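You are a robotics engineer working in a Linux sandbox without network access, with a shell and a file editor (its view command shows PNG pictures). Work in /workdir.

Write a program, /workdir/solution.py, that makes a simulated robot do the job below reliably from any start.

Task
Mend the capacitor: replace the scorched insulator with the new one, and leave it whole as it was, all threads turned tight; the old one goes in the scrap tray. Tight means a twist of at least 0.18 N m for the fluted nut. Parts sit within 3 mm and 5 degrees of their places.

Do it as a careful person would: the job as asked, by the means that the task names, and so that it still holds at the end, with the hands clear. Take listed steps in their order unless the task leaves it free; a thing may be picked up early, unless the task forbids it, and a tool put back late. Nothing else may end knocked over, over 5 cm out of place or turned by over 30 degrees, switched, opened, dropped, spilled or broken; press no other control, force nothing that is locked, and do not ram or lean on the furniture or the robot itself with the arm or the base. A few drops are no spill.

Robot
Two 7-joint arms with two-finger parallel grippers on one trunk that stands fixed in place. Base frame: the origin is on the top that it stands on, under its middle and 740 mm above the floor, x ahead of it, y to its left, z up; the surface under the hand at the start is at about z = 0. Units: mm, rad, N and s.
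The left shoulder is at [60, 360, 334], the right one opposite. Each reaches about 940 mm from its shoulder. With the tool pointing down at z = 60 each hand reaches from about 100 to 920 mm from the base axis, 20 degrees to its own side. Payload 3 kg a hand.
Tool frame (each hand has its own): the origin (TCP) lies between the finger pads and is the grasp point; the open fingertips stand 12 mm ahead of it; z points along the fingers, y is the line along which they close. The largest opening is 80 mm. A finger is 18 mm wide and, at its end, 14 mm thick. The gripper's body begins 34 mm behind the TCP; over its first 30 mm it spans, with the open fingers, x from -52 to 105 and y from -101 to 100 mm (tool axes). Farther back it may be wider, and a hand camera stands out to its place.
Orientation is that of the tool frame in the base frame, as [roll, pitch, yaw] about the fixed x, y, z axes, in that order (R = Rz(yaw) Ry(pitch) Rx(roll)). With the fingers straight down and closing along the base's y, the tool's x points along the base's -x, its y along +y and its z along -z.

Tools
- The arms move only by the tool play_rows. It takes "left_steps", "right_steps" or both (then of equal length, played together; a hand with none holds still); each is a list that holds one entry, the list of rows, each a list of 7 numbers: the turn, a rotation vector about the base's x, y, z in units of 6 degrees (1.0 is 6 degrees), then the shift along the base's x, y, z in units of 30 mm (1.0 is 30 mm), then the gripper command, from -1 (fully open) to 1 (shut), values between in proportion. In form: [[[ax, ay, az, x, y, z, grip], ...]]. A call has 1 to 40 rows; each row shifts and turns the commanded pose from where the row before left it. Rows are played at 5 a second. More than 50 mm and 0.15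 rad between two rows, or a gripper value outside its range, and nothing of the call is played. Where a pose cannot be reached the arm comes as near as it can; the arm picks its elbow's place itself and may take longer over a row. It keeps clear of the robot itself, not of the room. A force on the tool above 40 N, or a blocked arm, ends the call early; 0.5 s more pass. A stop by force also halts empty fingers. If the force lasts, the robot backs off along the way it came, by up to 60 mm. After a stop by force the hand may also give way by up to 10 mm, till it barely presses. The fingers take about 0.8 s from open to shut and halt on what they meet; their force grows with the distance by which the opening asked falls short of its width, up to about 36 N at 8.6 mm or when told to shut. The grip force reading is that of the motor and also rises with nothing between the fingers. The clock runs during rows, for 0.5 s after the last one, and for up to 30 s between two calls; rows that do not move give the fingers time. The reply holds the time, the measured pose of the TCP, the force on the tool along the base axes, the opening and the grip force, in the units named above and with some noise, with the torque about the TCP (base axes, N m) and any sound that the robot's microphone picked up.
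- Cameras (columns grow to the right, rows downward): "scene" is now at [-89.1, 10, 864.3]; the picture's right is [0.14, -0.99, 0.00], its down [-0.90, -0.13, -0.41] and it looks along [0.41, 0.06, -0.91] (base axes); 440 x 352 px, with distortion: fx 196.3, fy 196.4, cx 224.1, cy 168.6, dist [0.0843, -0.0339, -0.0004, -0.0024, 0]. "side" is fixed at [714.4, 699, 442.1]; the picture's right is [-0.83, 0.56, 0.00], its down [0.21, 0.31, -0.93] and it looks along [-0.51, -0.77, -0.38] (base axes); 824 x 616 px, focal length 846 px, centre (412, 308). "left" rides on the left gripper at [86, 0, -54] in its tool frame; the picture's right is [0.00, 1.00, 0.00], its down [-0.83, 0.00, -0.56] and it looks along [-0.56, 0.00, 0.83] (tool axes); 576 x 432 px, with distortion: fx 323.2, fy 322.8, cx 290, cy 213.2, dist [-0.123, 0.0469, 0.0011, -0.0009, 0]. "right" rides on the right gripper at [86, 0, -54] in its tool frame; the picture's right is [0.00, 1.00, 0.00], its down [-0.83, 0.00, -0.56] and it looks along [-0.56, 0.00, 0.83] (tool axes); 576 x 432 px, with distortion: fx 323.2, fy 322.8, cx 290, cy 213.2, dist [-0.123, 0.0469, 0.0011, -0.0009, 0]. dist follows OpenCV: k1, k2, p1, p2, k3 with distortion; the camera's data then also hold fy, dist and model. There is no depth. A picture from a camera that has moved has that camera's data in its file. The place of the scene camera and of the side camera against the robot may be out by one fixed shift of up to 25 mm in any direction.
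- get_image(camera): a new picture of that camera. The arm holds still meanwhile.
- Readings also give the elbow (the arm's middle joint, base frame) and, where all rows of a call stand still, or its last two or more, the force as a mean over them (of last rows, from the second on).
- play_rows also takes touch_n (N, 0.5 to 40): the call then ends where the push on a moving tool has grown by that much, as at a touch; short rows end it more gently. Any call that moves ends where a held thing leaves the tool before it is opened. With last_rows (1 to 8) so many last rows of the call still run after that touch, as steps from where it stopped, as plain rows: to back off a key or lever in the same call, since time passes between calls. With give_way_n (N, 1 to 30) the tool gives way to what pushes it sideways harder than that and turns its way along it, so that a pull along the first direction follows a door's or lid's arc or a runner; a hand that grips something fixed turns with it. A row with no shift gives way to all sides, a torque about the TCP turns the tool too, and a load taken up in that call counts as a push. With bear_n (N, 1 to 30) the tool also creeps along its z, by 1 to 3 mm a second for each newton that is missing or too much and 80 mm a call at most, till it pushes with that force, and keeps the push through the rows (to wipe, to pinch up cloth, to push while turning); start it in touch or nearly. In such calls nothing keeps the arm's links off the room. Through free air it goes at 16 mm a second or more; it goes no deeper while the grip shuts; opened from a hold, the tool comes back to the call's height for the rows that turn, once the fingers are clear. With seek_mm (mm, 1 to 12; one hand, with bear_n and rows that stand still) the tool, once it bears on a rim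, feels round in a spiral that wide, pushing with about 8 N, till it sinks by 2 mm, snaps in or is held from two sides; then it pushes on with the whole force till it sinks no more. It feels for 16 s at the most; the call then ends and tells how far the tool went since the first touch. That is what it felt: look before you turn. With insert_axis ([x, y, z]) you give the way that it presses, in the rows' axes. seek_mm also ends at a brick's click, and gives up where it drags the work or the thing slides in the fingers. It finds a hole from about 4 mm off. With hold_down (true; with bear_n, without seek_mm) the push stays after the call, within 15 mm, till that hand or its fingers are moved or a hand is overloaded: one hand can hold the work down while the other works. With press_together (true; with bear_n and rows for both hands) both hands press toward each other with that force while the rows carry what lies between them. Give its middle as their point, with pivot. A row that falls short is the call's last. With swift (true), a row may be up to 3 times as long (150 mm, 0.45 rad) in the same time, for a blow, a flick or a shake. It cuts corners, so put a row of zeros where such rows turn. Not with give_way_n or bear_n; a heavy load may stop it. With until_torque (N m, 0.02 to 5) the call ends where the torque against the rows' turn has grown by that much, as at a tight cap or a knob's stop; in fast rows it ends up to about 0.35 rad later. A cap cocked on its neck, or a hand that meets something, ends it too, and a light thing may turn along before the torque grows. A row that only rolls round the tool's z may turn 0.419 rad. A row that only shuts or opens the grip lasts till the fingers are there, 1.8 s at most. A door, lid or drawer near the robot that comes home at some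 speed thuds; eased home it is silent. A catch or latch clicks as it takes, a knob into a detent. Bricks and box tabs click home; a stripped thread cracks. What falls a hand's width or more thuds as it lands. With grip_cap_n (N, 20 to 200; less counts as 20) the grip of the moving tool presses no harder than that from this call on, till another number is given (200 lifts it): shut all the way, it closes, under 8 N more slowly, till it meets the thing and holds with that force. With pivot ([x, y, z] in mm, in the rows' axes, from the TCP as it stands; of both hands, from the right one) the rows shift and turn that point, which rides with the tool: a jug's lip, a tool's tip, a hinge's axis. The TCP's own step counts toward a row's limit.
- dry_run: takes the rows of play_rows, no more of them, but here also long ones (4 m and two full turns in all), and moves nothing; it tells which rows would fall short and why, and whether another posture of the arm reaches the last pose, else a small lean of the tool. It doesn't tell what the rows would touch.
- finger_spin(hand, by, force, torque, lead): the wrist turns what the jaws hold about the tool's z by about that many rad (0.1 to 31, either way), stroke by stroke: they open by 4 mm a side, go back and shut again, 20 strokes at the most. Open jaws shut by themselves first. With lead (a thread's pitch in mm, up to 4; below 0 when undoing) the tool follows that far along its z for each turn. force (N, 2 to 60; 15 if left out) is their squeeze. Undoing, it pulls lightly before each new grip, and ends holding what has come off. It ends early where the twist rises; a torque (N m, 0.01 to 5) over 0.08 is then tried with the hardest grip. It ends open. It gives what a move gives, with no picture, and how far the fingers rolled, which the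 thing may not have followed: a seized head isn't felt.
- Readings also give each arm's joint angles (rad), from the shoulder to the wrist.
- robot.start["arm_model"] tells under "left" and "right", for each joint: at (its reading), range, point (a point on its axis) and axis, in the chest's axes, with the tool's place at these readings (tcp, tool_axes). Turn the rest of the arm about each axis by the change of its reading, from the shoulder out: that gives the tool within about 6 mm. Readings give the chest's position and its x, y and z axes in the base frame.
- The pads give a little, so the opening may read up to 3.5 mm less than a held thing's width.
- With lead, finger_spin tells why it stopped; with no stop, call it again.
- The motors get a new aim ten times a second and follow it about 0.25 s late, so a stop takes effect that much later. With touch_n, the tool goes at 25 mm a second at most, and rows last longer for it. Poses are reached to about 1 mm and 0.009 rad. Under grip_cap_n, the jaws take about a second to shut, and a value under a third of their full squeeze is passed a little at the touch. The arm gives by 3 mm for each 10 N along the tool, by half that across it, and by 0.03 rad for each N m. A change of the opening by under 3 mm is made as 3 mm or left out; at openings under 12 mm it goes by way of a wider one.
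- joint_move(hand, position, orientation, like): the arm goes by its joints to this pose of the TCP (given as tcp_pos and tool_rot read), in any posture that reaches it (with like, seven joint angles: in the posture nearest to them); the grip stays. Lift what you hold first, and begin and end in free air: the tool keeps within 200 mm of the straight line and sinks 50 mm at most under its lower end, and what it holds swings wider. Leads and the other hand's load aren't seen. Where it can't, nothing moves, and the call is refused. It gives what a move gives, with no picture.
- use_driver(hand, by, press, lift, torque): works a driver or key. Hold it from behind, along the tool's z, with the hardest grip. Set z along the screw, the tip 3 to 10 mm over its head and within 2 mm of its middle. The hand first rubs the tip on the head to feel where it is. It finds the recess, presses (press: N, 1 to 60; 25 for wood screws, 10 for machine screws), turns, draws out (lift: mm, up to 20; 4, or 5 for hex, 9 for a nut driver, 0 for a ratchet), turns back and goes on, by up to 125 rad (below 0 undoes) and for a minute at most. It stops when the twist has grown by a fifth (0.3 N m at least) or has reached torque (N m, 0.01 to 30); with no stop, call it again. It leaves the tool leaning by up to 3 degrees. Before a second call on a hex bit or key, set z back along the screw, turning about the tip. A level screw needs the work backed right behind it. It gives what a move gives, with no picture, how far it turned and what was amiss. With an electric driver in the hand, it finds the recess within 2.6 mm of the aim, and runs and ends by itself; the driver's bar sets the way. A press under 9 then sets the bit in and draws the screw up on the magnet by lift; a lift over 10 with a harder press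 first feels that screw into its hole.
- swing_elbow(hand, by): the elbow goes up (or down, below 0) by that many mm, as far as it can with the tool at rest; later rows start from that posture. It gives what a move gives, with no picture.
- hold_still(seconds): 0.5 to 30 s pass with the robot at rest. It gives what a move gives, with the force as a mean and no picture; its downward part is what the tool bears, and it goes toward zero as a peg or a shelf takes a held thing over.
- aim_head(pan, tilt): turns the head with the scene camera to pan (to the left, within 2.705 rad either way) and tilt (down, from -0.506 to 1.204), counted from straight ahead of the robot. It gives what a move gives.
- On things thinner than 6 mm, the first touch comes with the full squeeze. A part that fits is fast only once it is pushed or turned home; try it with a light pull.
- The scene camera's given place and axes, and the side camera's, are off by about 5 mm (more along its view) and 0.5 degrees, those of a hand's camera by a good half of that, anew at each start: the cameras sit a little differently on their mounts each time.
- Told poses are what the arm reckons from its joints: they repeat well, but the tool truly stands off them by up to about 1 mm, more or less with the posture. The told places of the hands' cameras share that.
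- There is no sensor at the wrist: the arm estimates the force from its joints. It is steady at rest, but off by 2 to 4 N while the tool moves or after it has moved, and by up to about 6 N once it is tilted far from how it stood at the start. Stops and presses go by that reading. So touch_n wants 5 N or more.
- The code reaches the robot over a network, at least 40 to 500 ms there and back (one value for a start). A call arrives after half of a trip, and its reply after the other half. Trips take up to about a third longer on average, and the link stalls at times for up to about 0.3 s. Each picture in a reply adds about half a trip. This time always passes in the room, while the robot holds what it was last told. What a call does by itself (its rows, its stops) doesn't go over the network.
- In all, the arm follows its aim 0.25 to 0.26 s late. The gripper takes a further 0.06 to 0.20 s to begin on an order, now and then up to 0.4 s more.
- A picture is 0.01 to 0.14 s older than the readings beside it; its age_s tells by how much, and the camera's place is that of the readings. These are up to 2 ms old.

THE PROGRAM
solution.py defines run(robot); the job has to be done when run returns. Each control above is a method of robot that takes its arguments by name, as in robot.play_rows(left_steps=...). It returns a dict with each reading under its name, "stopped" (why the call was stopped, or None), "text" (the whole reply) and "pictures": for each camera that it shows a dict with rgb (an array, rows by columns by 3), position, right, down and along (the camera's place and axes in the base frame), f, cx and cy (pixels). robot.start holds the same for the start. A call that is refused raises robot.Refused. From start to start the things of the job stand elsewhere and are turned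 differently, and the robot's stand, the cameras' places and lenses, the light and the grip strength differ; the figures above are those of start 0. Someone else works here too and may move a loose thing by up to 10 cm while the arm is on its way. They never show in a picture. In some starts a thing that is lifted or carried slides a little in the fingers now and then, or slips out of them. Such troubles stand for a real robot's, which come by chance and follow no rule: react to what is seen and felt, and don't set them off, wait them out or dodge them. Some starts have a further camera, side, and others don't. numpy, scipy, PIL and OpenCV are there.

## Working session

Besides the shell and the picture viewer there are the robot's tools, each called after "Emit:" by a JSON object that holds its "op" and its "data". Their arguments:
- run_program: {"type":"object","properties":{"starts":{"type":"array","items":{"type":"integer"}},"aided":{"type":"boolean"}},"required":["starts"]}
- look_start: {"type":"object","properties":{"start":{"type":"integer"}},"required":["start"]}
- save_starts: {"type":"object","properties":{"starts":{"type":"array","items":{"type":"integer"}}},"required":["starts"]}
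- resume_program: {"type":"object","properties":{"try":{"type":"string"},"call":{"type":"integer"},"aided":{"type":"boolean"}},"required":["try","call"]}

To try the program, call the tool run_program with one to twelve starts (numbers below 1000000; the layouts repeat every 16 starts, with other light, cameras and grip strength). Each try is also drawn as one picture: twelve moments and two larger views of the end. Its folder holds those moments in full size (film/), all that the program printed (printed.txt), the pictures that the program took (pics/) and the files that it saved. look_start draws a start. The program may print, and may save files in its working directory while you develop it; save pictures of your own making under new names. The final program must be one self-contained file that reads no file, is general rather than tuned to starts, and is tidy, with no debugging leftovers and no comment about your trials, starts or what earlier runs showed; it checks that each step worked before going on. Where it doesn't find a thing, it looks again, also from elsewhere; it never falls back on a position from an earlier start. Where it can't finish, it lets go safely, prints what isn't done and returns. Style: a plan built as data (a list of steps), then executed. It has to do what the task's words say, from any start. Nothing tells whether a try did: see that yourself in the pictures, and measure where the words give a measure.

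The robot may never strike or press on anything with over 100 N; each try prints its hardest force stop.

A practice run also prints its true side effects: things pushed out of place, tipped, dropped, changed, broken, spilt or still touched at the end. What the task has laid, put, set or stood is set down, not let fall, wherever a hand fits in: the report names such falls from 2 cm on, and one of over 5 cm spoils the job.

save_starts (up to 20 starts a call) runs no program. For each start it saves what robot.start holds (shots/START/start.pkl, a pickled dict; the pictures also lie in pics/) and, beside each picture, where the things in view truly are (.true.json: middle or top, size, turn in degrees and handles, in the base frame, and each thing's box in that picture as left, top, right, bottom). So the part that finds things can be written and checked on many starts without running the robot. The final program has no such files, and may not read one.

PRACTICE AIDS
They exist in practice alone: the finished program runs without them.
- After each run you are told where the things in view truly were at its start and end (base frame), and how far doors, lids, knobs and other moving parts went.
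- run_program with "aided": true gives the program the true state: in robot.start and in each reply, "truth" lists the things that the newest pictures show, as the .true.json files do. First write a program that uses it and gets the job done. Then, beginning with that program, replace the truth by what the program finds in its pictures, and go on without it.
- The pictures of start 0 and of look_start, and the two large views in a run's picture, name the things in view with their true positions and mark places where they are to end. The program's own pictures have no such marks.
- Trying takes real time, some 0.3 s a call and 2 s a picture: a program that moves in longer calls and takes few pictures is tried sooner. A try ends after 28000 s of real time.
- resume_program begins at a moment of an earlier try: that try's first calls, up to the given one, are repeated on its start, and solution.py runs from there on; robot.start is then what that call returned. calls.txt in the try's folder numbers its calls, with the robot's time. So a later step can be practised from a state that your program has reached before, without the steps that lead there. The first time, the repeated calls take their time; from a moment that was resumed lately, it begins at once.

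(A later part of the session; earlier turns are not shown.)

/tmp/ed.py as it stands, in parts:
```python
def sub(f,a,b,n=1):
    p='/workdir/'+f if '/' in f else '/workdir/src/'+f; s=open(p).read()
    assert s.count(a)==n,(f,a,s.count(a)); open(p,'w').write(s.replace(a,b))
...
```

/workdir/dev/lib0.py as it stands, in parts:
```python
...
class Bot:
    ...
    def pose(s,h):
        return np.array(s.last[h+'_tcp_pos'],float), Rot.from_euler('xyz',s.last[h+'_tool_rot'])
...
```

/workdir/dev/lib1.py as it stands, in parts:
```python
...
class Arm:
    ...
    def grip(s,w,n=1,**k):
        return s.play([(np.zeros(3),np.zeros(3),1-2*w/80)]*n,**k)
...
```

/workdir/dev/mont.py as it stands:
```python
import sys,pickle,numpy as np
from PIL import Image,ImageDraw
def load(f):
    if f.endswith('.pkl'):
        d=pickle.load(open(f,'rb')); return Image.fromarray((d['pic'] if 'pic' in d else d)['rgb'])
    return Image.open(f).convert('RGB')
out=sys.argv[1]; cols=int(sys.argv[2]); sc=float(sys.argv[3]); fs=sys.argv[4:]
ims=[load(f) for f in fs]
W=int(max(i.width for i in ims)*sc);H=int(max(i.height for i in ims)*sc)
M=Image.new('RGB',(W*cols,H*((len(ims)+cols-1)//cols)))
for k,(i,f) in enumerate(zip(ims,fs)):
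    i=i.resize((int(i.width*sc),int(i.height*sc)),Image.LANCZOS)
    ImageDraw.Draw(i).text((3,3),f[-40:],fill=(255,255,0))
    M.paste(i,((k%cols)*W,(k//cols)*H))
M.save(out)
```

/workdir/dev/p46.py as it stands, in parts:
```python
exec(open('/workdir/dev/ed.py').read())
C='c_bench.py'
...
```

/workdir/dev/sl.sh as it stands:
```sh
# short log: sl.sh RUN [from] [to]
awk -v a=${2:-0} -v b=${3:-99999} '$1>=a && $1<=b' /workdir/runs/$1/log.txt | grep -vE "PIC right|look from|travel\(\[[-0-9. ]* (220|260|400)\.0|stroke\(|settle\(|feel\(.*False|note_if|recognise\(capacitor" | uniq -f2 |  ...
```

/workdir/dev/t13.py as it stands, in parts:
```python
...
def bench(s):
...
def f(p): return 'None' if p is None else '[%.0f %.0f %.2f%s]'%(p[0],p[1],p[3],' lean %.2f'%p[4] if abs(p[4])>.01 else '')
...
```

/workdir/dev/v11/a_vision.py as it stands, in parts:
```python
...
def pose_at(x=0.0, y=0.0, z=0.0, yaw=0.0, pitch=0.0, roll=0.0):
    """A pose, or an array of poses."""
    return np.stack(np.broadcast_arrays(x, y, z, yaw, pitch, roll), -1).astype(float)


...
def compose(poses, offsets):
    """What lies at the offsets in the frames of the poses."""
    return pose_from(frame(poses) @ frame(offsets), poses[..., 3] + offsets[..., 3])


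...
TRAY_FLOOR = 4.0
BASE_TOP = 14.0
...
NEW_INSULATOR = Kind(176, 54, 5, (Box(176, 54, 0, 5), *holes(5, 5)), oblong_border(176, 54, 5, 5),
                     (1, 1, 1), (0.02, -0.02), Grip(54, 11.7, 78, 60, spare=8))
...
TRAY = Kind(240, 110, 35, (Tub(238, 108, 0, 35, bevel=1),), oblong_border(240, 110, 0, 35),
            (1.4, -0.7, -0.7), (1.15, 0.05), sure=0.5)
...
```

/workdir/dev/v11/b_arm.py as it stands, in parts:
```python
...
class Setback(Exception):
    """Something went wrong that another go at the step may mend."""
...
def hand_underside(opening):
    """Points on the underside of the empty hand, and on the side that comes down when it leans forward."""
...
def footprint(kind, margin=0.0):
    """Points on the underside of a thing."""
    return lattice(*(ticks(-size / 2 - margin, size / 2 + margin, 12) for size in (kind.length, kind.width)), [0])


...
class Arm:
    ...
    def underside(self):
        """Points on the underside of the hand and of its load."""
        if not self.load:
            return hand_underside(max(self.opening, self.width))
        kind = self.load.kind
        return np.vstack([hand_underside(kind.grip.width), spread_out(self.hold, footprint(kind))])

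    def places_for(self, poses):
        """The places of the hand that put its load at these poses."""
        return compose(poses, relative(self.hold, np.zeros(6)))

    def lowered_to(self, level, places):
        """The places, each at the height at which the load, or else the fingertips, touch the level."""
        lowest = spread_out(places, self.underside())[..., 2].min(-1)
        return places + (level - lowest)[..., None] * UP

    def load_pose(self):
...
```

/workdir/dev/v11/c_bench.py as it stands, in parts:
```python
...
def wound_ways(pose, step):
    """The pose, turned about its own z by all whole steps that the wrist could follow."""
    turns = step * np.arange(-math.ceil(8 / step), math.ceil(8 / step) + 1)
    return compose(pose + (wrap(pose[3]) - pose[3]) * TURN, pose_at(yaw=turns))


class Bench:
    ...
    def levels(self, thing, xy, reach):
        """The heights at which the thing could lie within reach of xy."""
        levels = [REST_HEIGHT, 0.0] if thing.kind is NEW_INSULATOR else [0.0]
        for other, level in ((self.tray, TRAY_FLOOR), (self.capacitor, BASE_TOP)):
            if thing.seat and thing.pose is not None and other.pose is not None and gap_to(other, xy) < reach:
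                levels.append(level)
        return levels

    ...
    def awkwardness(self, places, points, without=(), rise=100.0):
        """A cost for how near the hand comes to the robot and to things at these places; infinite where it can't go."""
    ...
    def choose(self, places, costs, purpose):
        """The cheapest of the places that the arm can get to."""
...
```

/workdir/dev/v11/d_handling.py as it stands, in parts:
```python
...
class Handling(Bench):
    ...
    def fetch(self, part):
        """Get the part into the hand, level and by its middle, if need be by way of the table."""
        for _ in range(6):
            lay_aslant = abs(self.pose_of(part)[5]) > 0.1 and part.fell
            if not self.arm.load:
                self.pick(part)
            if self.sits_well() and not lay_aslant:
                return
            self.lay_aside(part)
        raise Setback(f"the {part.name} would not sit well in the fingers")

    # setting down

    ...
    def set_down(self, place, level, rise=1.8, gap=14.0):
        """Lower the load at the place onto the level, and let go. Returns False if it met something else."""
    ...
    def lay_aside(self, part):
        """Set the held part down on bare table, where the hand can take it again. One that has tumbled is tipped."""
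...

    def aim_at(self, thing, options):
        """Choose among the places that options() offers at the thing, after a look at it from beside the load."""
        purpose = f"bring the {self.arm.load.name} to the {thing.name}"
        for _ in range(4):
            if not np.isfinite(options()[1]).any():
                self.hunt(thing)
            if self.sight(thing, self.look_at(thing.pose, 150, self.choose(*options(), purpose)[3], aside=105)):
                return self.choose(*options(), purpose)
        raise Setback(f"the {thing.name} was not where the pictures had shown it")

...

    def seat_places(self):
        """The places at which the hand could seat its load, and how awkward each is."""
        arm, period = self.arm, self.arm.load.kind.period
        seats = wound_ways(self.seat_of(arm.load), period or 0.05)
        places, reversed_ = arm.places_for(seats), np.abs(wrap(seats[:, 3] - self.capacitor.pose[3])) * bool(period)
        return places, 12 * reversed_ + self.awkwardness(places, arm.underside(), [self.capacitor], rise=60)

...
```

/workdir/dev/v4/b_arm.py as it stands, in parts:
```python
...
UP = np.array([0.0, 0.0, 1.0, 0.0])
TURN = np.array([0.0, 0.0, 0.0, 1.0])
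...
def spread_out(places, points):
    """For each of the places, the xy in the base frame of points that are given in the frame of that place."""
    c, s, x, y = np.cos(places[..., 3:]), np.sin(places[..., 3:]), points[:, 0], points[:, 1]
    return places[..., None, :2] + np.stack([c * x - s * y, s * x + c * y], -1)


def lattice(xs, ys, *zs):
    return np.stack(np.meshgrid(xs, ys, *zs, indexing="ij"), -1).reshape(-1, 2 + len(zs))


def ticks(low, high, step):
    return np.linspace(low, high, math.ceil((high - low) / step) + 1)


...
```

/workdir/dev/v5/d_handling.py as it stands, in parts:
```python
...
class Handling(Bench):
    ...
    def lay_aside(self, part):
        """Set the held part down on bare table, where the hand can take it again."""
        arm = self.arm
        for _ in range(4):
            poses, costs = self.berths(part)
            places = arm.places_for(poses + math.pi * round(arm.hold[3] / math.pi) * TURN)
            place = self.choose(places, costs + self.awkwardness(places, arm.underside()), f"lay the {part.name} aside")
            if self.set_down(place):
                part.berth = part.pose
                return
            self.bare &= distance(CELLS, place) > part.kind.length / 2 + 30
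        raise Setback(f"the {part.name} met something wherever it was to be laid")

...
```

```bash
cd /workdir; grep "slipped" runs/030*/printed.txt; grep -l "take_up(new insulator) -> None hold \[[-0-9.]* [-0-9.]* -1[0-9]" runs/0[23]*/log.txt | tr '\n' ' '; echo; bash dev/sl.sh 028_start18 335 420 170 | head -70
```

```text
runs/030_start100/printed.txt:take off terminal plate: the terminal plate slipped out of the fingers
runs/030_start104/printed.txt:put on new insulator: the new insulator slipped out of the fingers
runs/030_start104/printed.txt:put on new insulator: the new insulator slipped out of the fingers
runs/030_start107/printed.txt:take off clamp bridge: the clamp bridge slipped out of the fingers
runs/030_start109/printed.txt:put on terminal plate: the terminal plate slipped out of the fingers
runs/023_start8/log.txt runs/024_start2/log.txt runs/028_start18/log.txt runs/028_start24/log.txt runs/032_start56/log.txt runs/032_start57/log.txt runs/033_start56/log.txt runs/034_start200/log.txt runs/034_start202/log.txt runs/035_start216/log.txt 
 335  451.4   travel([475.6 -198.3 106.7 1.940]) -> None at [475.5 -197.4 106.3 1.940 0.002 0.002] q [0.64, 0.16, -0.25, 2.58, 0.1, 0.41, -1.63]
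 336  451.4   recognise(new insulator,(view)) -> True 0.98[477.4 -197.5 -0.2 -1.198] TRUE d=[ 0.4 -0.5] dz=-1 dyaw=-1 tilt=0
 339  455.8   recognise(new insulator,(view)) -> True 0.98[477.1 -196.9 -0.2 -1.199] TRUE d=[0.1 0.1] dz=-1 dyaw=-1 tilt=0
 345  462.9  feel(2.70,pace=1.50,force=6.50) -> True at [478.2 -196.9 13.0 1.940 0.002 0.002] F [-1.7, 0.0, 1.6]
 345  462.9  touch_down(11.70) -> 1.30 
 347  465.5  lift_off(new insulator)
 347  465.5   take_up(new insulator) -> None hold [-0.3 0.0 -13.4 -3.142 0.002 0.000] w 53.2 f 42.1
 349  467.5  check_hold(view) -> True 0.98[-0.6 0.2 -13.4 -3.146 0.003 0.001] hold [-0.6 0.2 -13.4 -3.146 0.003 0.001] TRUE d=[-0.1  0.2] dz=-1 dyaw=-1 tilt=0
 349  467.5 lower_onto_studs(new insulator)
 349  467.5  sight_past_load(capacitor)
 353  473.0   travel([239.9 54.9 150.0 2.575]) -> None at [240.1 55.5 150.1 2.577 -0.002 0.000] q [1.03, 0.05, 0.13, 2.56, -0.01, 0.53, -1.41]
 355  473.0  choose(arr(7, 6),[inf 0.0 37.7 inf inf inf inf],put the new insulator on) -> [275.7 156.6 61.5 -0.566 0.003 0.001] cheapest 0
 357  478.3  PLAY_ROWS {} ["right joints allow a turn about the tool's z of: [1.047, -5.76]", 'stopped in row 22 (right hand): the held thing left the tool; the commanded
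 358  479.7  SETBACK the new insulator slipped out of the fingers
 358  479.7 recover()
 359  480.9  track_down(new insulator)
 363  483.0   UNEXPECTED new insulator [170.0, 51.0, 12.0] yaw 166.0 tilt 9 was [240.  55. 139.]
 363  483.0   UNEXPECTED fluted nut [196.0, 79.0, 8.0] yaw -80.0 tilt 9 was [128. 110.   7.]
 363  483.0   UNEXPECTED fluted nut [-12.0, 68.0, 7.0] yaw 142.0 tilt 0 was [196.  79.   8.]
 363  483.0   LOST TRUTH new insulator [([170.0, 51.0, 12.0], 166.0, 9)]
 371  492.2   recognise(new insulator,(view,view,view),reach=170) -> False 0.52[170.2 52.8 11.7 -3.405] 0.50[169.0 51.7 5.5 -3.409] TRUE d=[103.7 100. ] dz=99 dyaw=-7 til
 371  492.2   survey(new insulator)
 375  497.8    LOST TRUTH new insulator [([170.0, 51.0, 12.0], 166.0, 9)]
 387  508.6    recognise(new insulator,(view,view,view,view),reach=420) -> True 0.63[170.9 52.1 7.2 -0.260] 0.62[171.0 52.2 11.1 -0.254] TRUE d=[0.9 1.1] dz=-2 dyaw=-1 ti
 387  508.6 fetch(new insulator)
 387  508.6  approach(new insulator)
 388  508.6   choose(arr(700, 6),arr(700,),grip the new insulator) -> [156.4 55.9 18.9 -0.260] cheapest 65
 392  518.3   JOINT_MOVE {} [] [156.4, 56.2, 113.7] 78.3 [1.3, 0.093, 0.04, 2.642, -0.01, 0.403, 1.614]
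 392  518.3   travel([156.4 55.9 113.9 -0.260]) -> None at [156.4 56.2 113.7 -0.262 -0.000 0.004] q [1.3, 0.09, 0.04, 2.64, -0.01, 0.4, 1.61]
 393  518.3   recognise(new insulator,(view)) -> True 0.65[169.7 51.8 12.9 -3.391] 0.65[170.1 51.8 8.1 -3.381] TRUE d=[-0.3  0.8] dz=3 dyaw=-0 tilt=9
 396  522.7   recognise(new insulator,(view)) -> True 0.65[169.5 52.2 13.3 -3.393] 0.50[164.4 52.5 12.6 -3.374] TRUE d=[-0.5  1.2] dz=4 dyaw=-0 tilt=9
 400  529.5  touch_down(24.98) -> -9.38 
 402  531.9  lift_off(new insulator)
 402  531.9   take_up(new insulator) -> None hold [15.0 -0.0 -3.4 -3.142 -0.001 0.000] w 52.9 f 41.7
 404  533.9  UNEXPECTED new insulator [171.0, 51.0, 37.0] yaw 166.0 tilt 9 was [170.  51.  12.]
 404  533.9  check_hold(view) -> True 0.72[17.4 1.4 -7.7 -3.146 0.067 -0.004] 0.66[15.6 1.2 -7.3 -3.134 0.041 -0.006] hold [17.4 1.4 -7.7 -3.146 0.067 -0.004] TRUE d=[1.3
 404  533.9 lower_onto_studs(new insulator)
 404  533.9  sight_past_load(capacitor)
 408  541.1   travel([309.5 259.3 150.0 -0.565]) -> None at [309.1 259.4 149.7 -0.564 0.002 0.002] q [1.24, 0.57, -0.06, 1.74, 0.04, 0.83, 1.73]
 409  541.1   UNEXPECTED new insulator [323.0, 250.0, 143.0] yaw 148.0 tilt 13 was [171.  51.  37.]
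 410  541.1  choose(arr(7, 6),[inf 0.0 37.7 inf inf inf inf],put the new insulator on) -> [258.8 165.4 57.7 -0.567 0.067 -0.004] cheapest 0
 412  543.6  PLAY_ROWS {} ["right joints allow a turn about the tool's z of: [0.873, -6.109]", 'stopped in row 7 (right hand): the held thing left the tool; the commanded
 413  545.0  SETBACK the new insulator slipped out of the fingers
 413  545.0 recover()
 414  546.4  track_down(new insulator)
 418  548.5   UNEXPECTED new insulator [250.0, 94.0, 14.0] yaw 161.0 tilt 14 was [323. 250. 143.]
 418  548.5   UNEXPECTED clamp bridge [223.0, -71.0, 5.0] yaw -129.0 tilt 0 was [236.   7.   5.]
 418  548.5   UNEXPECTED fluted nut [193.0, 50.0, 7.0] yaw -16.0 tilt 0 was [-12.  68.   7.]
 418  548.5   LOST TRUTH new insulator [([250.0, 94.0, 14.0], 161.0, 14)]
```

```bash
cd /workdir; for r in 024_start2 028_start18 028_start24 032_start56 032_start57 034_start200 034_start202 035_start216 035_start210 032_start50 032_start58 035_start106; do echo "$r: $(grep 'take_up(new insulator)' runs/$r/log.txt | sed 's/.*hold //; s/ w .*//' | tr '\n' ' ')"; done; cat dev/mock.py
```

```text
024_start2: [-20.4 0.0 -6.1 -3.142 -0.002 0.000] [-0.4 0.0 -12.3 -3.142] 
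028_start18: [-20.9 0.0 -3.7 -3.142 -0.002 -0.000] [-0.3 0.0 -13.4 -3.142 0.002 0.000] [15.0 -0.0 -3.4 -3.142 -0.001 0.000] 
028_start24: [3.4 0.0 -5.4 -3.142 0.501 -0.000] [-1.2 -0.0 -13.4 -3.142 0.005 -0.000] 
032_start56: [2.6 0.0 -5.5 -3.142 0.501 -0.000] [-0.4 0.0 -13.2 -3.142 0.004 -0.000] 
032_start57: [0.2 -0.0 -3.5 -3.142 -0.002 0.000] [4.4 -0.0 -13.0 -3.142 -0.002 0.000] 
034_start200: [2.4 -0.0 -5.4 -3.142 0.501 -0.000] [0.1 -0.0 -13.6 -3.142 0.003 -0.000] 
034_start202: [45.0 0.0 -3.3 -3.142 0.003 0.000] [-0.1 0.0 -13.3 -3.142 0.002 -0.000] 
035_start216: [2.5 -0.0 -4.8 -3.142 0.503 -0.000] [0.2 0.0 -13.5 -3.142 -0.004 0.000] 
035_start210: [-19.7 -0.0 -2.5 -3.142 0.004 0.000] 
032_start50: 
032_start58: [34.6 -0.0 -3.9 -3.142 -0.003 -0.000] [24.5 0.0 -1.7 -3.142 0.002 0.000] 
035_start106: 
"""Runs the whole plan on a kinematic mock robot with stubbed vision, to catch plain errors."""
exec(open('/workdir/dev/t13.py').read().split("def f(p)")[0])
import traceback
class Mock:
    class Refused(Exception): pass
    def __init__(s,start):
        s.start=start; s.r={k:v for k,v in start.items() if k!='pictures'}; s.n=0; s.rows=0; s.minclear=1e9
        s.yaw={}
        for side in ('left','right'): s.yaw[side]=Arm(s,side).place[3]
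    def dry_run(s,**k): s.n+=1; return dict(text='')
    def play_rows(s,**k):
        s.n+=1
        for side in ('left','right'):
            if side+'_steps' not in k: continue
            arm=s.job.arm if side=='right' else s.job.idle_arm
            rows=np.array(k[side+'_steps'][0]); assert 1<=len(rows)<=40 and np.isfinite(rows).all()
            s.rows+=len(rows)
            H=hand_frame(s.r,side)
            for r in rows:
                t=np.linalg.norm(r[:3])*math.radians(6); roll=np.abs(r[:2]).max()<0.02
                if np.linalg.norm(r[3:6])*30>50 or t>(0.419 if roll else 0.15): raise RuntimeError('row too long %s'%r)
                H[:3,:3]=Rotation.from_rotvec(r[:3]*6,degrees=True).as_matrix()@H[:3,:3]; H[:3,3]+=r[3:6]*30
                p=pose_from(H,s.yaw[side]); s.yaw[side]=p[3]
                if side=='right' and s.job.bare is not None: 
                    c=arm.clearance(p); s.minclear=min(s.minclear,c)
                    if c<0 and arm.load is not s.job.capacitor: print('  clear %.0f'%c,np.round(p,1),arm.load and (arm.load.name,np.round(arm.hold,1)),[f.name for f in traceback.extract_stack()][-8:-2])
            s.r=dict(s.r); s.r[side+'_tcp_pos']=list(H[:3,3]); s.r[side+'_tool_rot']=list(pose_from(H@FLIP)[:2:-1])
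            s.r[side+'_joint angles']=[arm.sense*arm.azimuth(H[:3,3])]+[0]*5+[arm.sense*(arm.azimuth(H[:3,3])-s.yaw[side])]
            w=(1-rows[-1,6])*40
            if w<1 and side=='right':
                w=arm.load.kind.grip.width if arm.load else min((t for t in s.job.things.values() if t.kind.grip and t.kind.grip.opening-9<s.r['right_width']<t.kind.grip.opening+3 or t.kind is NUT),key=lambda t:np.linalg.norm(s.job.pose_of(t)[:3]+[0,0,t.kind.grip.height]-H[:3,3])).kind.grip.width
            s.r[side+'_width']=w
        return dict(s.r,stopped=None,text='')
    def finger_spin(s,**k): s.r=dict(s.r,right_width=32); return dict(s.r,stopped=None,text='fingers rolled: 0.2 rose to the torque')
    def get_image(s,camera): s.n+=1; return dict(pictures={camera:s.start['pictures'][camera]})
def mock(s):
    known=bench(s); m=Mock(known.robot.start); job=m.job=Job(m)
    def recognise(thing,views,reach=130):
        if thing.pose is None: thing.pose=known.things[thing.name].pose.copy()
        thing.lost=False; return True
    job.recognise=recognise; job.check_hold=lambda v: True; job.in_place=lambda p,v: True
    job.look_closely=lambda t: None
    job.measure_lift=lambda nut: None
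    def cal(j,t): job.arm.doubt=1.0; [job.look_at(t.pose,z,turn,ahead=35) for z,turn in ((260, 0.0), (180, 1.5), (150, 3.0), (180, -1.5), (140, 0.0))]
    def td(z): job.arm.feel(z); return 0.0
    job.arm.touch_down=td
    globals()['bare_table']=lambda *a: known.bare
    t0=time.time()
    try:
        for st in PLAN:
            if st[0] is Job.calibrate: cal(job,job.capacitor); continue
            if not carry_out(job,st): job.give_up(); return '%d FAILED %s'%(s,title(st))
    except Exception: return '%d %s'%(s,traceback.format_exc()[-700:])
    return '%d ok calls %d rows %d minclear %.0f cpu %.0f'%(s,m.n,m.rows,m.minclear,time.time()-t0)
if __name__=='__main__':
    from multiprocessing import Pool
    with Pool(2) as P:
        for o in P.imap(mock,[int(a) for a in sys.argv[1:]] or range(16)): print(o,flush=True)
```

```bash
cd /workdir; cat dev/ed.py; cat > /tmp/e.py <<'E'
exec(open('/workdir/dev/ed.py').read())
sub('src/b_arm.py','''        kind = self.load.kind
        return np.vstack([hand_underside(kind.grip.width), spread_out(self.hold, footprint(kind))])
''','''        return np.vstack([hand_underside(self.load.kind.grip.width), self.load_underside()])

    def load_underside(self):
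        return spread_out(self.hold, footprint(self.load.kind))
''')
sub('src/b_arm.py','''        """The places, each at the height at which the load, or else the fingertips, touch the level."""
        lowest = spread_out(places, self.underside())[..., 2].min(-1)
        return places + (level - lowest)[..., None] * UP
''','''        """The places, each at the height at which the load touches the level, or else the fingertips the ground."""
        load, lowest = (spread_out(places, points)[..., 2].min(-1)
                        for points in (self.load_underside(), self.underside()))
        return places + np.maximum(level - load, min(level, TRAY_FLOOR) - lowest)[..., None] * UP
''')
sub('src/c_bench.py','''        for other, level in ((self.tray, TRAY_FLOOR), (self.capacitor, BASE_TOP)):
''','''        rim = [(self.tray, TRAY.height)] if thing.kind is NEW_INSULATOR else []
        for other, level in [(self.tray, TRAY_FLOOR), (self.capacitor, BASE_TOP), *rim]:
''')
sub('src/d_handling.py','''        """Get the part into the hand, level and by its middle, if need be by way of the table."""''',
'''        """Get the part into the hand, level and by its middle, if need be by setting it down and taking it anew."""''')
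sub('src/d_handling.py','''                return
            self.lay_aside(part)
        raise Setback(f"the {part.name} would not sit well in the fingers")
''','''                return
            on_rim = (part.kind is NEW_INSULATOR and self.rim_places()[1].min() < 100
                      and self.set_down(self.aim_at(self.tray, self.rim_places), TRAY.height))
            if not on_rim:
                self.lay_aside(part)
        raise Setback(f"the {part.name} would not sit well in the fingers")
''')
sub('src/d_handling.py','''    def seat_places(self):
''','''    def rim_places(self):
        """Likewise for laying a thin plate across the tray, where the fingers get a deeper grip than on the table."""
        arm, ways = self.arm, wound_ways(self.tray.pose + math.pi / 2 * TURN, math.pi)
        across, along = lattice(ticks(-18, 18, 6), ticks(-48, 48, 12)).T
        poses = compose(ways[:, None], pose_at(across, along, TRAY.height)).reshape(-1, 6)
        places = arm.lowered_to(TRAY.height, arm.places_for(poses + math.pi * round(arm.hold[3] / math.pi) * TURN))
        costs = np.tile(np.abs(across) + 0.2 * np.abs(along), len(ways)) + self.awkwardness(places, arm.underside())
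        return places, costs + self.awkwardness(poses + 4 * UP, hand_underside(80))

    def seat_places(self):
''')
E
python3 /tmp/e.py; python3 build.py
cat > dev/t50.py <<'E'
"""Rim regrip: costs for all layouts and several holds."""
exec(open('/workdir/dev/t13.py').read().split("def f(p)")[0])
for s in range(16):
    job=bench(s); part=job.things['new insulator']; job.arm.load=part; out=[]
    for hold in ([3,0,-5,-math.pi,.5,0],[3,0,-5,0,-.5,0],[45,0,-3.5,-math.pi,0,0],[-50,0,-3.5,0,0,0],[60,0,-3.5,0,0,0],[-40,0,-4,0,.2,0],[0,0,-13,0,.1,0]):
        job.arm.hold=np.array(hold,float); p,c=job.rim_places(); out.append('%.0f'%c.min())
    print(s,np.round(job.tray.pose[:4],1),out)
E
OMP_NUM_THREADS=1 python3 dev/t50.py; OMP_NUM_THREADS=1 python3 dev/mock.py 8 10 2
```

```text
def sub(f,a,b,n=1):
    p='/workdir/'+f if '/' in f else '/workdir/src/'+f; s=open(p).read()
    assert s.count(a)==n,(f,a,s.count(a)); open(p,'w').write(s.replace(a,b))
def between(f,a,b,new):
    p='/workdir/'+f if '/' in f else '/workdir/src/'+f; s=open(p).read()
    assert s.count(a)==1,(f,a,s.count(a)); i=s.index(a); j=s.index(b,i+1) if b else len(s)
    open(p,'w').write(s[:i]+new+s[j:])
2059 lines
0 [ 358.8 -119.2   -0.9   -1.6] ['0', '0', '32', '38', '32', '0', '0']
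1 [ 402.4 -183.3    1.4   -1.6] ['0', '0', '34', '38', '32', '0', '0']
2 [ 316.1 -102.1   -0.1   -2. ] ['0', '0', '37', '38', '34', '0', '0']
3 [ 366.2 -124.9   -0.8   -1.5] ['0', '0', '34', '38', '32', '0', '0']
4 [ 430.9 -147.     1.7   -1.4] ['inf', 'inf', 'inf', 'inf', 'inf', 'inf', 'inf']
5 [ 476.8 -114.6   -1.2   -1.6] ['0', '0', '32', '38', '32', '0', '0']
6 [432.9 -38.5   0.5  -1.2] ['0', '0', '32', '38', '37', '0', '0']
7 [360.7  48.5  -1.2  -1.5] ['0', '0', '32', '38', '34', '0', '0']
8 [ 397.5 -233.3    0.4   -1.9] ['0', '0', '37', '38', '38', '0', '0']
9 [ 396.2 -152.1   -0.4   -1.8] ['0', '0', '32', '38', '34', '0', '0']
10 [386.6   2.8  -0.1  -1.7] ['7', '7', '37', '38', '38', '7', '7']
11 [300.2 -69.9  -1.   -1.9] ['0', '0', '23', '38', '23', '0', '0']
12 [370.5 -71.   -0.   -1.6] ['0', '0', '18', '38', '18', '0', '0']
13 [ 385.4 -167.2   -0.4   -1.8] ['0', '0', '32', '38', '34', '0', '0']
14 [374.2 -69.3   1.5  -1.5] ['0', '0', '32', '38', '34', '0', '0']
15 [ 325.9 -105.7    0.6   -1.8] ['0', '0', '32', '38', '34', '0', '0']
8 ok calls 555 rows 2318 minclear 17 cpu 18
10 ok calls 567 rows 2331 minclear 4 cpu 20
2 ok calls 529 rows 2183 minclear 4 cpu 17
```

```bash
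cd /workdir; cat > /tmp/e.py <<'E'
exec(open('/workdir/dev/ed.py').read())
sub('src/d_handling.py','''        places = arm.lowered_to(TRAY.height, arm.places_for(poses + math.pi * round(arm.hold[3] / math.pi) * TURN))
''','''        places = arm.places_for(poses + math.pi * round(arm.hold[3] / math.pi) * TURN)
''')
E
python3 /tmp/e.py; python3 build.py; OMP_NUM_THREADS=1 python3 dev/t50.py | cut -c1-90 | sed -n '4,6p'; OMP_NUM_THREADS=1 python3 dev/mock.py; python3 build.py dev "_STOP='put on terminal plate'"
```

```text
2059 lines
3 [ 366.2 -124.9   -0.8   -1.5] ['0', '0', '34', '38', '32', '0', '0']
4 [ 430.9 -147.     1.7   -1.4] ['0', '0', '38', '38', '37', '0', '0']
5 [ 476.8 -114.6   -1.2   -1.6] ['0', '0', '32', '38', '32', '0', '0']
0 ok calls 529 rows 2244 minclear 22 cpu 17
1 ok calls 530 rows 2227 minclear 21 cpu 17
2 ok calls 529 rows 2183 minclear 4 cpu 16
3 ok calls 566 rows 2429 minclear 13 cpu 18
4 ok calls 531 rows 2247 minclear 16 cpu 17
5 ok calls 528 rows 2296 minclear 16 cpu 16
6 ok calls 569 rows 2377 minclear -16 cpu 21
7 ok calls 567 rows 2321 minclear 19 cpu 19
8 ok calls 555 rows 2318 minclear 17 cpu 18
9 ok calls 550 rows 2272 minclear 13 cpu 19
10 ok calls 567 rows 2331 minclear 4 cpu 21
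11 ok calls 548 rows 2306 minclear 10 cpu 19
12 ok calls 567 rows 2348 minclear 8 cpu 21
13 ok calls 530 rows 2259 minclear 24 cpu 18
14 ok calls 549 rows 2290 minclear 11 cpu 19
15 ok calls 569 rows 2349 minclear 1 cpu 20
2256 lines
```

Emit:
{"op": "run_program", "data": {"starts": [312,202,104,218], "aided": true}}

```text
start 312: the program ran to its end; ended at 584 s after 388 calls; force stops 0; side effects: none; picture: runs/043_start312/film.png
truly, at the start (base frame, mm): capacitor chassis middle [283.0, 87.0, 46.0], turned -67.0 degrees; stand-off middle [264.0, 133.0, 28.0], turned -67.0 degrees; stand-off middle [302.0, 41.0, 28.0], turned -67.0 degrees; new insulator middle [110.0, -142.0, 25.0], turned -111.0 degrees; terminal plate middle [283.0, 87.0, 72.0], turned -67.0 degrees; clamp bridge middle [283.0, 87.0, 64.0], turned -67.0 degrees; fluted nut middle [264.0, 133.0, 76.0], turned -67.0 degrees; fluted nut middle [302.0, 41.0, 76.0], turned -67.0 degrees; scorched insulator middle [283.0, 87.0, 50.0], turned -67.0 degrees; scrap top [397.0, -231.0, 4.0], turned -109.0 degrees; leaflet middle [532.0, 149.0, 133.0], turned -91.0 degrees; spares carton middle [650.0, 550.0, 85.0], turned -93.0 degrees; scrap tray middle [397.0, -231.0, 18.0], turned -109.0 degrees
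truly, at the end (base frame, mm): capacitor chassis middle [283.0, 86.0, 46.0], turned -67.0 degrees; stand-off middle [263.0, 132.0, 28.0], turned -67.0 degrees; stand-off middle [302.0, 40.0, 28.0], turned -67.0 degrees; new insulator middle [282.0, 87.0, 51.0], turned -68.0 degrees; terminal plate middle [537.0, -368.0, 19.0], turned -1.0 degrees; clamp bridge middle [115.0, 160.0, 5.0], turned -52.0 degrees; fluted nut middle [294.0, -81.0, 7.0], turned -77.0 degrees; fluted nut middle [308.0, 268.0, 7.0], turned 17.0 degrees; scorched insulator middle [398.0, -231.0, 7.0], turned -108.0 degrees; scrap top [398.0, -232.0, 4.0], turned -109.0 degrees; leaflet middle [532.0, 149.0, 133.0], turned -91.0 degrees; plate rest middle [240.0, 300.0, 11.0], turned -90.0 degrees; insulator rest middle [110.0, -142.0, 11.0], turned -111.0 degrees; scrap tray middle [398.0, -232.0, 18.0], turned -109.0 degrees
stopped early
calls 388 clock 584 real 713

start 202: the program ran to its end; ended at 546 s after 378 calls; force stops 0; side effects: none; picture: runs/043_start202/film.png
truly, at the start (base frame, mm): capacitor chassis middle [225.0, 221.0, 46.0], turned -90.0 degrees; stand-off middle [225.0, 271.0, 28.0], turned -90.0 degrees; stand-off middle [224.0, 171.0, 28.0], turned -90.0 degrees; lower plate middle [225.0, 221.0, 45.0], turned -90.0 degrees; new insulator middle [125.0, -9.0, 25.0], turned -82.0 degrees; terminal plate middle [225.0, 221.0, 72.0], turned -90.0 degrees; clamp bridge middle [225.0, 221.0, 64.0], turned -90.0 degrees; fluted nut middle [225.0, 271.0, 76.0], turned -90.0 degrees; fluted nut middle [224.0, 171.0, 76.0], turned -90.0 degrees; scorched insulator middle [225.0, 221.0, 50.0], turned -90.0 degrees; scrap top [386.0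, 3.0, 4.0], turned -95.0 degrees; leaflet middle [569.0, 210.0, 133.0], turned -92.0 degrees; plate rest middle [240.0, 500.0, 11.0], turned -90.0 degrees; scrap tray middle [386.0, 3.0, 18.0], turned -95.0 degrees; spares carton middle [650.0, 750.0, 85.0], turned -93.0 degrees
truly, at the end (base frame, mm): capacitor chassis middle [252.0, 211.0, 46.0], turned -89.0 degrees; stand-off middle [252.0, 261.0, 28.0], turned -89.0 degrees; stand-off middle [253.0, 161.0, 28.0], turned -89.0 degrees; lower plate middle [252.0, 211.0, 45.0], turned -89.0 degrees; new insulator middle [252.0, 211.0, 51.0], turned -89.0 degrees; terminal plate middle [248.0, -8.0, 19.0], turned -96.0 degrees; clamp bridge middle [103.0, 173.0, 5.0], turned -50.0 degrees; fluted nut middle [357.0, 222.0, 7.0], turned -23.0 degrees; fluted nut middle [344.0, 317.0, 7.0], turned -35.0 degrees; scorched insulator middle [390.0, 4.0, 7.0], turned -95.0 degrees; scrap top [388.0, 4.0, 4.0], turned -95.0 degrees; scrap tray middle [388.0, 4.0, 18.0], turned -95.0 degrees; insulator rest middle [125.0, -9.0, 11.0], turned -82.0 degrees; leaflet middle [569.0, 210.0, 133.0], turned -92.0 degrees; plate rest middle [240.0, 500.0, 11.0], turned -90.0 degrees
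stopped early
calls 378 clock 546 real 689

start 104: the program ran to its end; ended at 523 s after 396 calls; force stops 0; side effects: none; picture: runs/043_start104/film.png
truly, at the start (base frame, mm): capacitor chassis middle [283.0, 87.0, 46.0], turned -67.0 degrees; stand-off middle [264.0, 133.0, 28.0], turned -67.0 degrees; stand-off middle [302.0, 41.0, 28.0], turned -67.0 degrees; lower plate middle [283.0, 87.0, 45.0], turned -67.0 degrees; new insulator middle [110.0, -142.0, 25.0], turned -111.0 degrees; terminal plate middle [283.0, 87.0, 72.0], turned -67.0 degrees; clamp bridge middle [283.0, 87.0, 64.0], turned -67.0 degrees; fluted nut middle [264.0, 133.0, 76.0], turned -67.0 degrees; fluted nut middle [302.0, 41.0, 76.0], turned -67.0 degrees; scorched insulator middle [283.0, 87.0, 50.0], turned -67.0 degrees; scrap top [397.0, -231.0, 4.0], turned -109.0 degrees; leaflet middle [531.0, 149.0, 133.0], turned -91.0 degrees; scrap tray middle [397.0, -231.0, 18.0], turned -109.0 degrees; plate rest middle [240.0, 300.0, 11.0], turned -90.0 degrees; spares carton middle [650.0, 550.0, 85.0], turned -93.0 degrees
truly, at the end (base frame, mm): capacitor chassis middle [283.0, 86.0, 46.0], turned -68.0 degrees; stand-off middle [264.0, 132.0, 28.0], turned -68.0 degrees; stand-off middle [302.0, 40.0, 28.0], turned -68.0 degrees; lower plate middle [283.0, 86.0, 45.0], turned -67.0 degrees; new insulator middle [283.0, 85.0, 51.0], turned -68.0 degrees; terminal plate middle [116.0, 149.0, 19.0], turned -74.0 degrees; clamp bridge middle [260.0, -104.0, 5.0], turned -61.0 degrees; fluted nut middle [165.0, 16.0, 7.0], turned -31.0 degrees; fluted nut middle [321.0, 243.0, 7.0], turned 27.0 degrees; scorched insulator middle [398.0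, -230.0, 7.0], turned -109.0 degrees; scrap top [398.0, -231.0, 4.0], turned -109.0 degrees; leaflet middle [531.0, 149.0, 133.0], turned -91.0 degrees; plate rest middle [240.0, 300.0, 11.0], turned -90.0 degrees; insulator rest middle [110.0, -142.0, 11.0], turned -111.0 degrees; scrap tray middle [398.0, -231.0, 18.0], turned -109.0 degrees
stopped early
calls 396 clock 523 real 630

start 218: the program ran to its end; ended at 581 s after 367 calls; force stops 0; side effects: none; picture: runs/043_start218/film.png
truly, at the start (base frame, mm): capacitor chassis middle [225.0, 221.0, 46.0], turned -90.0 degrees; stand-off middle [225.0, 271.0, 28.0], turned -90.0 degrees; stand-off middle [224.0, 171.0, 28.0], turned -90.0 degrees; lower plate middle [225.0, 221.0, 45.0], turned -90.0 degrees; new insulator middle [125.0, -9.0, 25.0], turned -82.0 degrees; terminal plate middle [225.0, 221.0, 72.0], turned -90.0 degrees; clamp bridge middle [225.0, 221.0, 64.0], turned -90.0 degrees; fluted nut middle [225.0, 271.0, 76.0], turned -90.0 degrees; fluted nut middle [224.0, 171.0, 76.0], turned -90.0 degrees; scorched insulator middle [225.0, 221.0, 50.0], turned -90.0 degrees; scrap top [386.0, 3.0, 4.0], turned -95.0 degrees; leaflet middle [569.0, 211.0, 133.0], turned -92.0 degrees; scrap tray middle [386.0, 3.0, 18.0], turned -95.0 degrees; plate rest middle [240.0, 500.0, 11.0], turned -90.0 degrees; spares carton middle [650.0, 750.0, 85.0], turned -93.0 degrees
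truly, at the end (base frame, mm): capacitor chassis middle [243.0, 201.0, 46.0], turned -90.0 degrees; stand-off middle [243.0, 251.0, 28.0], turned -90.0 degrees; stand-off middle [242.0, 151.0, 28.0], turned -90.0 degrees; lower plate middle [242.0, 201.0, 45.0], turned -90.0 degrees; new insulator middle [242.0, 202.0, 51.0], turned -90.0 degrees; terminal plate middle [248.0, -8.0, 19.0], turned -95.0 degrees; clamp bridge middle [92.0, 172.0, 5.0], turned -116.0 degrees; fluted nut middle [343.0, 222.0, 7.0], turned -92.0 degrees; fluted nut middle [343.0, 317.0, 7.0], turned -18.0 degrees; scorched insulator middle [388.0, 0.0, 7.0], turned -95.0 degrees; scrap top [387.0, 4.0, 4.0], turned -95.0 degrees; insulator rest middle [125.0, -9.0, 11.0], turned -82.0 degrees; scrap tray middle [387.0, 4.0, 18.0], turned -95.0 degrees; leaflet middle [569.0, 211.0, 133.0], turned -92.0 degrees; plate rest middle [240.0, 500.0, 11.0], turned -90.0 degrees
stopped early
calls 367 clock 580 real 713
```

```bash
cd /workdir; for r in 312 218; do n=$(grep "===== put on new ins" runs/043_start$r/log.txt | awk '{print $1}'); bash dev/sl.sh 043_start$r $n 999 175 | grep -v "choose\|travel"; done; for r in 202 104; do grep "take_up(new\|touch_down\|SETBACK" runs/043_start$r/log.txt | tail -5 | cut -c1-130; done; P=runs/043_start312/pics;  python3 dev/mont.py dev/o.png 5 0.5 $(ls $P/*right.png | tail -10)
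```

```text
 317  495.5 recognise(scorched insulator,(view)) -> True 0.99[398.5 -231.3 4.2 -1.878] TRUE d=[ 0.5 -0.3] dz=-0 dyaw=0 tilt=0
 317  495.5 ===== put on new insulator real 636 cpu 30
 317  495.5 fetch(new insulator)
 317  495.5  approach(new insulator)
 322  503.8   JOINT_MOVE {} [] [112.9, -144.1, 123.5] 78.4 [1.278, -0.236, 0.028, 2.941, 0.063, 0.935, 0.047]
 323  503.8   recognise(new insulator,(view)) -> True 0.96[110.3 -141.2 22.4 -1.934] TRUE d=[0.3 0.8] dz=-0 dyaw=0 tilt=0
 326  508.7   recognise(new insulator,(view)) -> True 0.96[110.7 -141.3 22.2 -1.936] TRUE d=[0.7 0.7] dz=-0 dyaw=0 tilt=0
 330  515.5  lift_off(new insulator)
 330  515.5   take_up(new insulator) -> None hold [2.5 -0.0 -5.3 -3.142 0.499 -0.000] w 53.6 f 39.7
 332  517.6  check_hold(view) -> True 0.94[2.5 -0.3 -5.2 -3.140 0.502 -0.001] hold [2.5 -0.3 -5.2 -3.140 0.502 -0.001] TRUE d=[0.6 0.4] dz=0 dyaw=0 tilt=0
 332  517.6  aim_at(scrap tray,<bound method Handling.rim_places of <<run_path>.Job object at 0x7fa6fff8f8c0>>)
 338  524.2   UNEXPECTED new insulator [408.0, -124.0, 146.0] yaw 162.0 tilt 29 was [ 110. -142.   50.]
 338  524.2   recognise(scrap tray,(view)) -> False 0.45[411.9 -195.8 0.7 -1.888] 0.45[402.3 -233.4 -2.0 -1.888] TRUE d=[-0.4  1.3] dz=-1 dyaw=1 tilt=0
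 338  524.2   hunt(scrap tray)
 342  527.9    UNEXPECTED new insulator [388.0, -101.0, 257.0] yaw 162.0 tilt 29 was [ 408. -124.  146.]
 342  527.9    recognise(scrap tray,(view),reach=200) -> True 0.78[400.4 -233.2 -0.5 -1.887] TRUE d=[ 2.4 -1.2] dz=-1 dyaw=1 tilt=0
 347  531.7   recognise(scrap tray,(view)) -> True 0.62[400.6 -230.0 1.0 -1.890] 0.53[393.4 -230.9 -0.3 -1.869] TRUE d=[2.6 2. ] dz=0 dyaw=1 tilt=0
 348  531.7  set_down([400.9 -229.8 41.7 -0.322 0.502 -0.002],35)
 351  535.5   check_hold(view) -> True 0.95[2.5 -0.3 -5.4 -3.140 0.501 -0.004] hold [2.5 -0.3 -5.4 -3.140 0.501 -0.004] TRUE d=[0.6 0.2] dz=-0 dyaw=1 tilt=0
 353  539.8   feel(32.06,pace=1.50,force=6.50) -> True at [401.7 -229.9 40.9 -0.325 0.499 -0.002] F [1.2, 2.1, 1.7]
 353  539.8   touch_down(41.06) -> -0.16 
 356  543.7  approach(new insulator)
 361  547.7   recognise(new insulator,(view)) -> True 0.95[401.7 -230.0 35.1 -3.463] TRUE d=[0.7 0. ] dz=-0 dyaw=1 tilt=0
 364  552.6   recognise(new insulator,(view)) -> True 0.98[401.5 -229.9 35.0 -3.463] TRUE d=[0.5 0.1] dz=-0 dyaw=1 tilt=0
 368  559.4  lift_off(new insulator)
 368  559.4   take_up(new insulator) -> None hold [-0.5 -0.0 -3.1 -3.142 0.004 -0.000] w 53.4 f 39.8
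 370  561.5  check_hold(view) -> True 0.96[-0.0 -0.3 -2.7 -3.138 0.005 -0.001] hold [-0.0 -0.3 -2.7 -3.138 0.005 -0.001] TRUE d=[ 0.2 -1. ] dz=-0 dyaw=1 tilt=0
 370  561.5 lower_onto_studs(new insulator)
 370  561.5  aim_at(capacitor,<bound method Handling.seat_places of <<run_path>.Job object at 0x7fa6fff8f8c0>>)
 379  570.6  check_hold(view) -> True 0.98[-0.1 -0.3 -2.7 -3.137 0.005 0.000] hold [-0.1 -0.3 -2.7 -3.137 0.005 0.000] TRUE d=[ 0.2 -0. ] dz=-0 dyaw=1 tilt=0
 384  579.9  feel(41.84,pace=1.50,force=6.50) -> True at [282.5 86.9 51.0 1.967 0.002 0.002] F [-1.3, 1.8, 3.3]
 384  579.9  touch_down(50.84) -> 0.16 
 384  579.9  -> None 
 388  584.1 in_place(new insulator,view) -> True 0.92[282.8 86.6 48.6 -1.170] seat [283.3 86.0 48.6 -1.167]TRUE d=[ 1.3 -1. ] dz=0 dyaw=1 tilt=0
 388  584.1 ===== put on terminal plate real 713 cpu 36
 388  584.1 END real 713
 336  535.2 recognise(scorched insulator,(view)) -> True 0.99[387.9 0.2 4.4 -1.663] TRUE d=[-0.1  0.2] dz=-0 dyaw=-0 tilt=0
 336  535.2 ===== put on new insulator real 674 cpu 33
 336  535.2 fetch(new insulator)
 336  535.2  approach(new insulator)
 341  542.0   recognise(new insulator,(view)) -> True 0.92[125.3 -9.2 22.7 -1.447] TRUE d=[ 0.3 -0.2] dz=0 dyaw=-1 tilt=0
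 344  547.2   recognise(new insulator,(view)) -> True 0.98[125.3 -9.2 22.3 -1.447] TRUE d=[ 0.3 -0.2] dz=-0 dyaw=-1 tilt=0
 348  554.7  lift_off(new insulator)
 348  554.7   take_up(new insulator) -> None hold [14.6 0.0 -4.7 -3.142 0.002 -0.000] w 53.3 f 43.0
 350  556.9  check_hold(view) -> True 0.94[14.9 0.4 -4.2 -3.143 0.002 -0.002] hold [14.9 0.4 -4.2 -3.143 0.002 -0.002] TRUE d=[-0.2 -0. ] dz=0 dyaw=0 tilt=0
 350  556.9 lower_onto_studs(new insulator)
 350  556.9  aim_at(capacitor,<bound method Handling.seat_places of <<run_path>.Job object at 0x7faf3495f8c0>>)
 360  567.5  check_hold(view) -> True 0.96[14.9 0.4 -4.3 -3.143 0.000 -0.002] hold [14.9 0.4 -4.3 -3.143 0.000 -0.002] TRUE d=[-0.1  0.1] dz=-0 dyaw=-1 tilt=0
 364  576.8  feel(43.28,pace=1.50,force=6.50) -> True at [242.2 187.2 52.5 1.561 -0.000 -0.004] F [0.1, -0.5, 1.2]
 364  576.8  touch_down(52.28) -> 0.22 
 364  576.8  -> None 
 367  580.2 in_place(new insulator,view) -> True 0.94[242.1 202.0 48.1 -1.582] seat [242.4 201.3 48.1 -1.585]TRUE d=[ 0.4 -0.7] dz=-0 dyaw=-1 tilt=0
 367  580.2 ===== put on terminal plate real 713 cpu 36
 367  580.2 END real 713
 242  372.6   touch_down(14.13) -> 0.47 
 270  410.4   touch_down(14.10) -> 0.20 
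 298  448.6   touch_down(20.78) -> -0.58 
 330  490.1  touch_down(16.11) -> 0.09 
 357  519.5   take_up(new insulator) -> None hold [34.8 0.0 -3.0 -3.142 0.002 0.000] w 53.4 f 33.9
 308  431.3  touch_down(16.02) -> 0.18 
 331  457.7   take_up(new insulator) -> None hold [2.7 0.0 -5.6 -3.142 0.499 -0.000] w 53.5 f 37.7
 359  481.4   touch_down(47.37) -> -0.37 
 376  500.7   take_up(new insulator) -> None hold [0.1 -0.0 -3.0 -3.142 -0.002 0.000] w 53.3 f 38.0
 392  519.2  touch_down(51.58) -> -0.38 
```

View /workdir/dev/o.png

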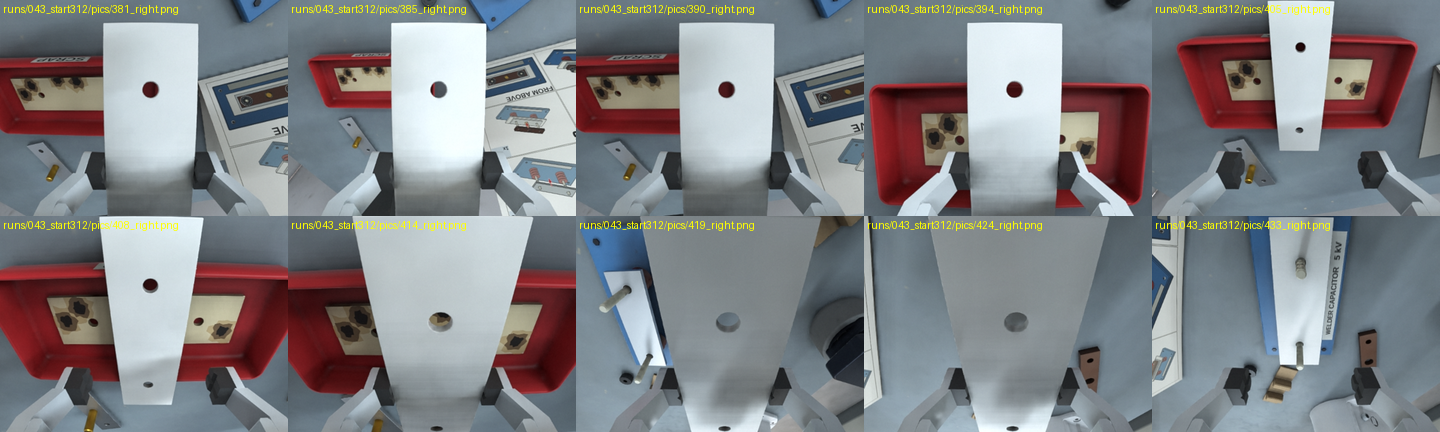

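```bash
cd /workdir; grep "check_hold\|recognise(scrap" runs/043_start104/log.txt | tail -7 | cut -c1-150; cat > /tmp/e.py <<'E'
exec(open('/workdir/dev/ed.py').read())
sub('src/d_handling.py','''    def aim_at(self, thing, options):
        """Choose among the places that options() offers at the thing, after a look at it from beside the load."""''',
'''    def aim_at(self, thing, options, aside=105.0):
        """Choose among the places that options() offers at the thing, after a look at it past the load."""''')
sub('src/d_handling.py','''self.choose(*options(), purpose)[3], aside=105)):''','''self.choose(*options(), purpose)[3], aside=aside)):''')
sub('src/d_handling.py','''self.aim_at(self.tray, self.rim_places), TRAY.height''','''self.aim_at(self.tray, self.rim_places, aside=0.0), TRAY.height''')
E
python3 /tmp/e.py; python3 build.py; OMP_NUM_THREADS=1 python3 dev/mock.py 8 10; python3 build.py dev "_DROP=0.008"
```

```text
 339  465.6   recognise(scrap tray,(view)) -> False 0.49[408.8 -199.2 1.0 -1.899] 0.47[357.5 -349.3 1.0 -1.902] TRUE d=[-2.1 -4.1] dz=3 dyaw=0 tilt=0
 343  468.6    recognise(scrap tray,(view),reach=200) -> True 0.75[397.8 -230.7 1.9 -1.899] TRUE d=[-0.2  0.3] dz=1 dyaw=0 tilt=0
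 348  471.6   recognise(scrap tray,(view)) -> True 0.57[410.1 -200.5 0.2 -1.913] 0.50[400.1 -223.9 1.2 -1.898] TRUE d=[12.1 30.5] dz=-0 dyaw=-1 tilt=0
 353  474.5   recognise(scrap tray,(view)) -> True 0.85[413.1 -194.6 -1.2 -1.896] 0.66[410.7 -201.5 -1.1 -1.897] TRUE d=[15.1 36.4] dz=-2 dyaw=0 tilt=
 357  477.7   check_hold(view) -> True 0.98[2.5 0.1 -11.9 -3.143 0.504 -0.001] hold [2.5 0.1 -11.9 -3.143 0.504 -0.001] TRUE d=[0.4 0.5] dz=0 dyaw=0 t
 378  502.7  check_hold(view) -> True 0.97[-0.1 0.1 -2.7 -3.137 0.001 0.004] hold [-0.1 0.1 -2.7 -3.137 0.001 0.004] TRUE d=[-0.5  0.8] dz=0 dyaw=0 ti
 387  510.7  check_hold(view) -> True 0.97[-0.0 -0.0 -2.8 -3.137 -0.000 0.002] hold [-0.0 -0.0 -2.8 -3.137 -0.000 0.002] TRUE d=[-0.6  0.8] dz=1 dyaw=
2059 lines
8 ok calls 555 rows 2316 minclear 17 cpu 18
10 ok calls 567 rows 2331 minclear 4 cpu 20
2256 lines
```

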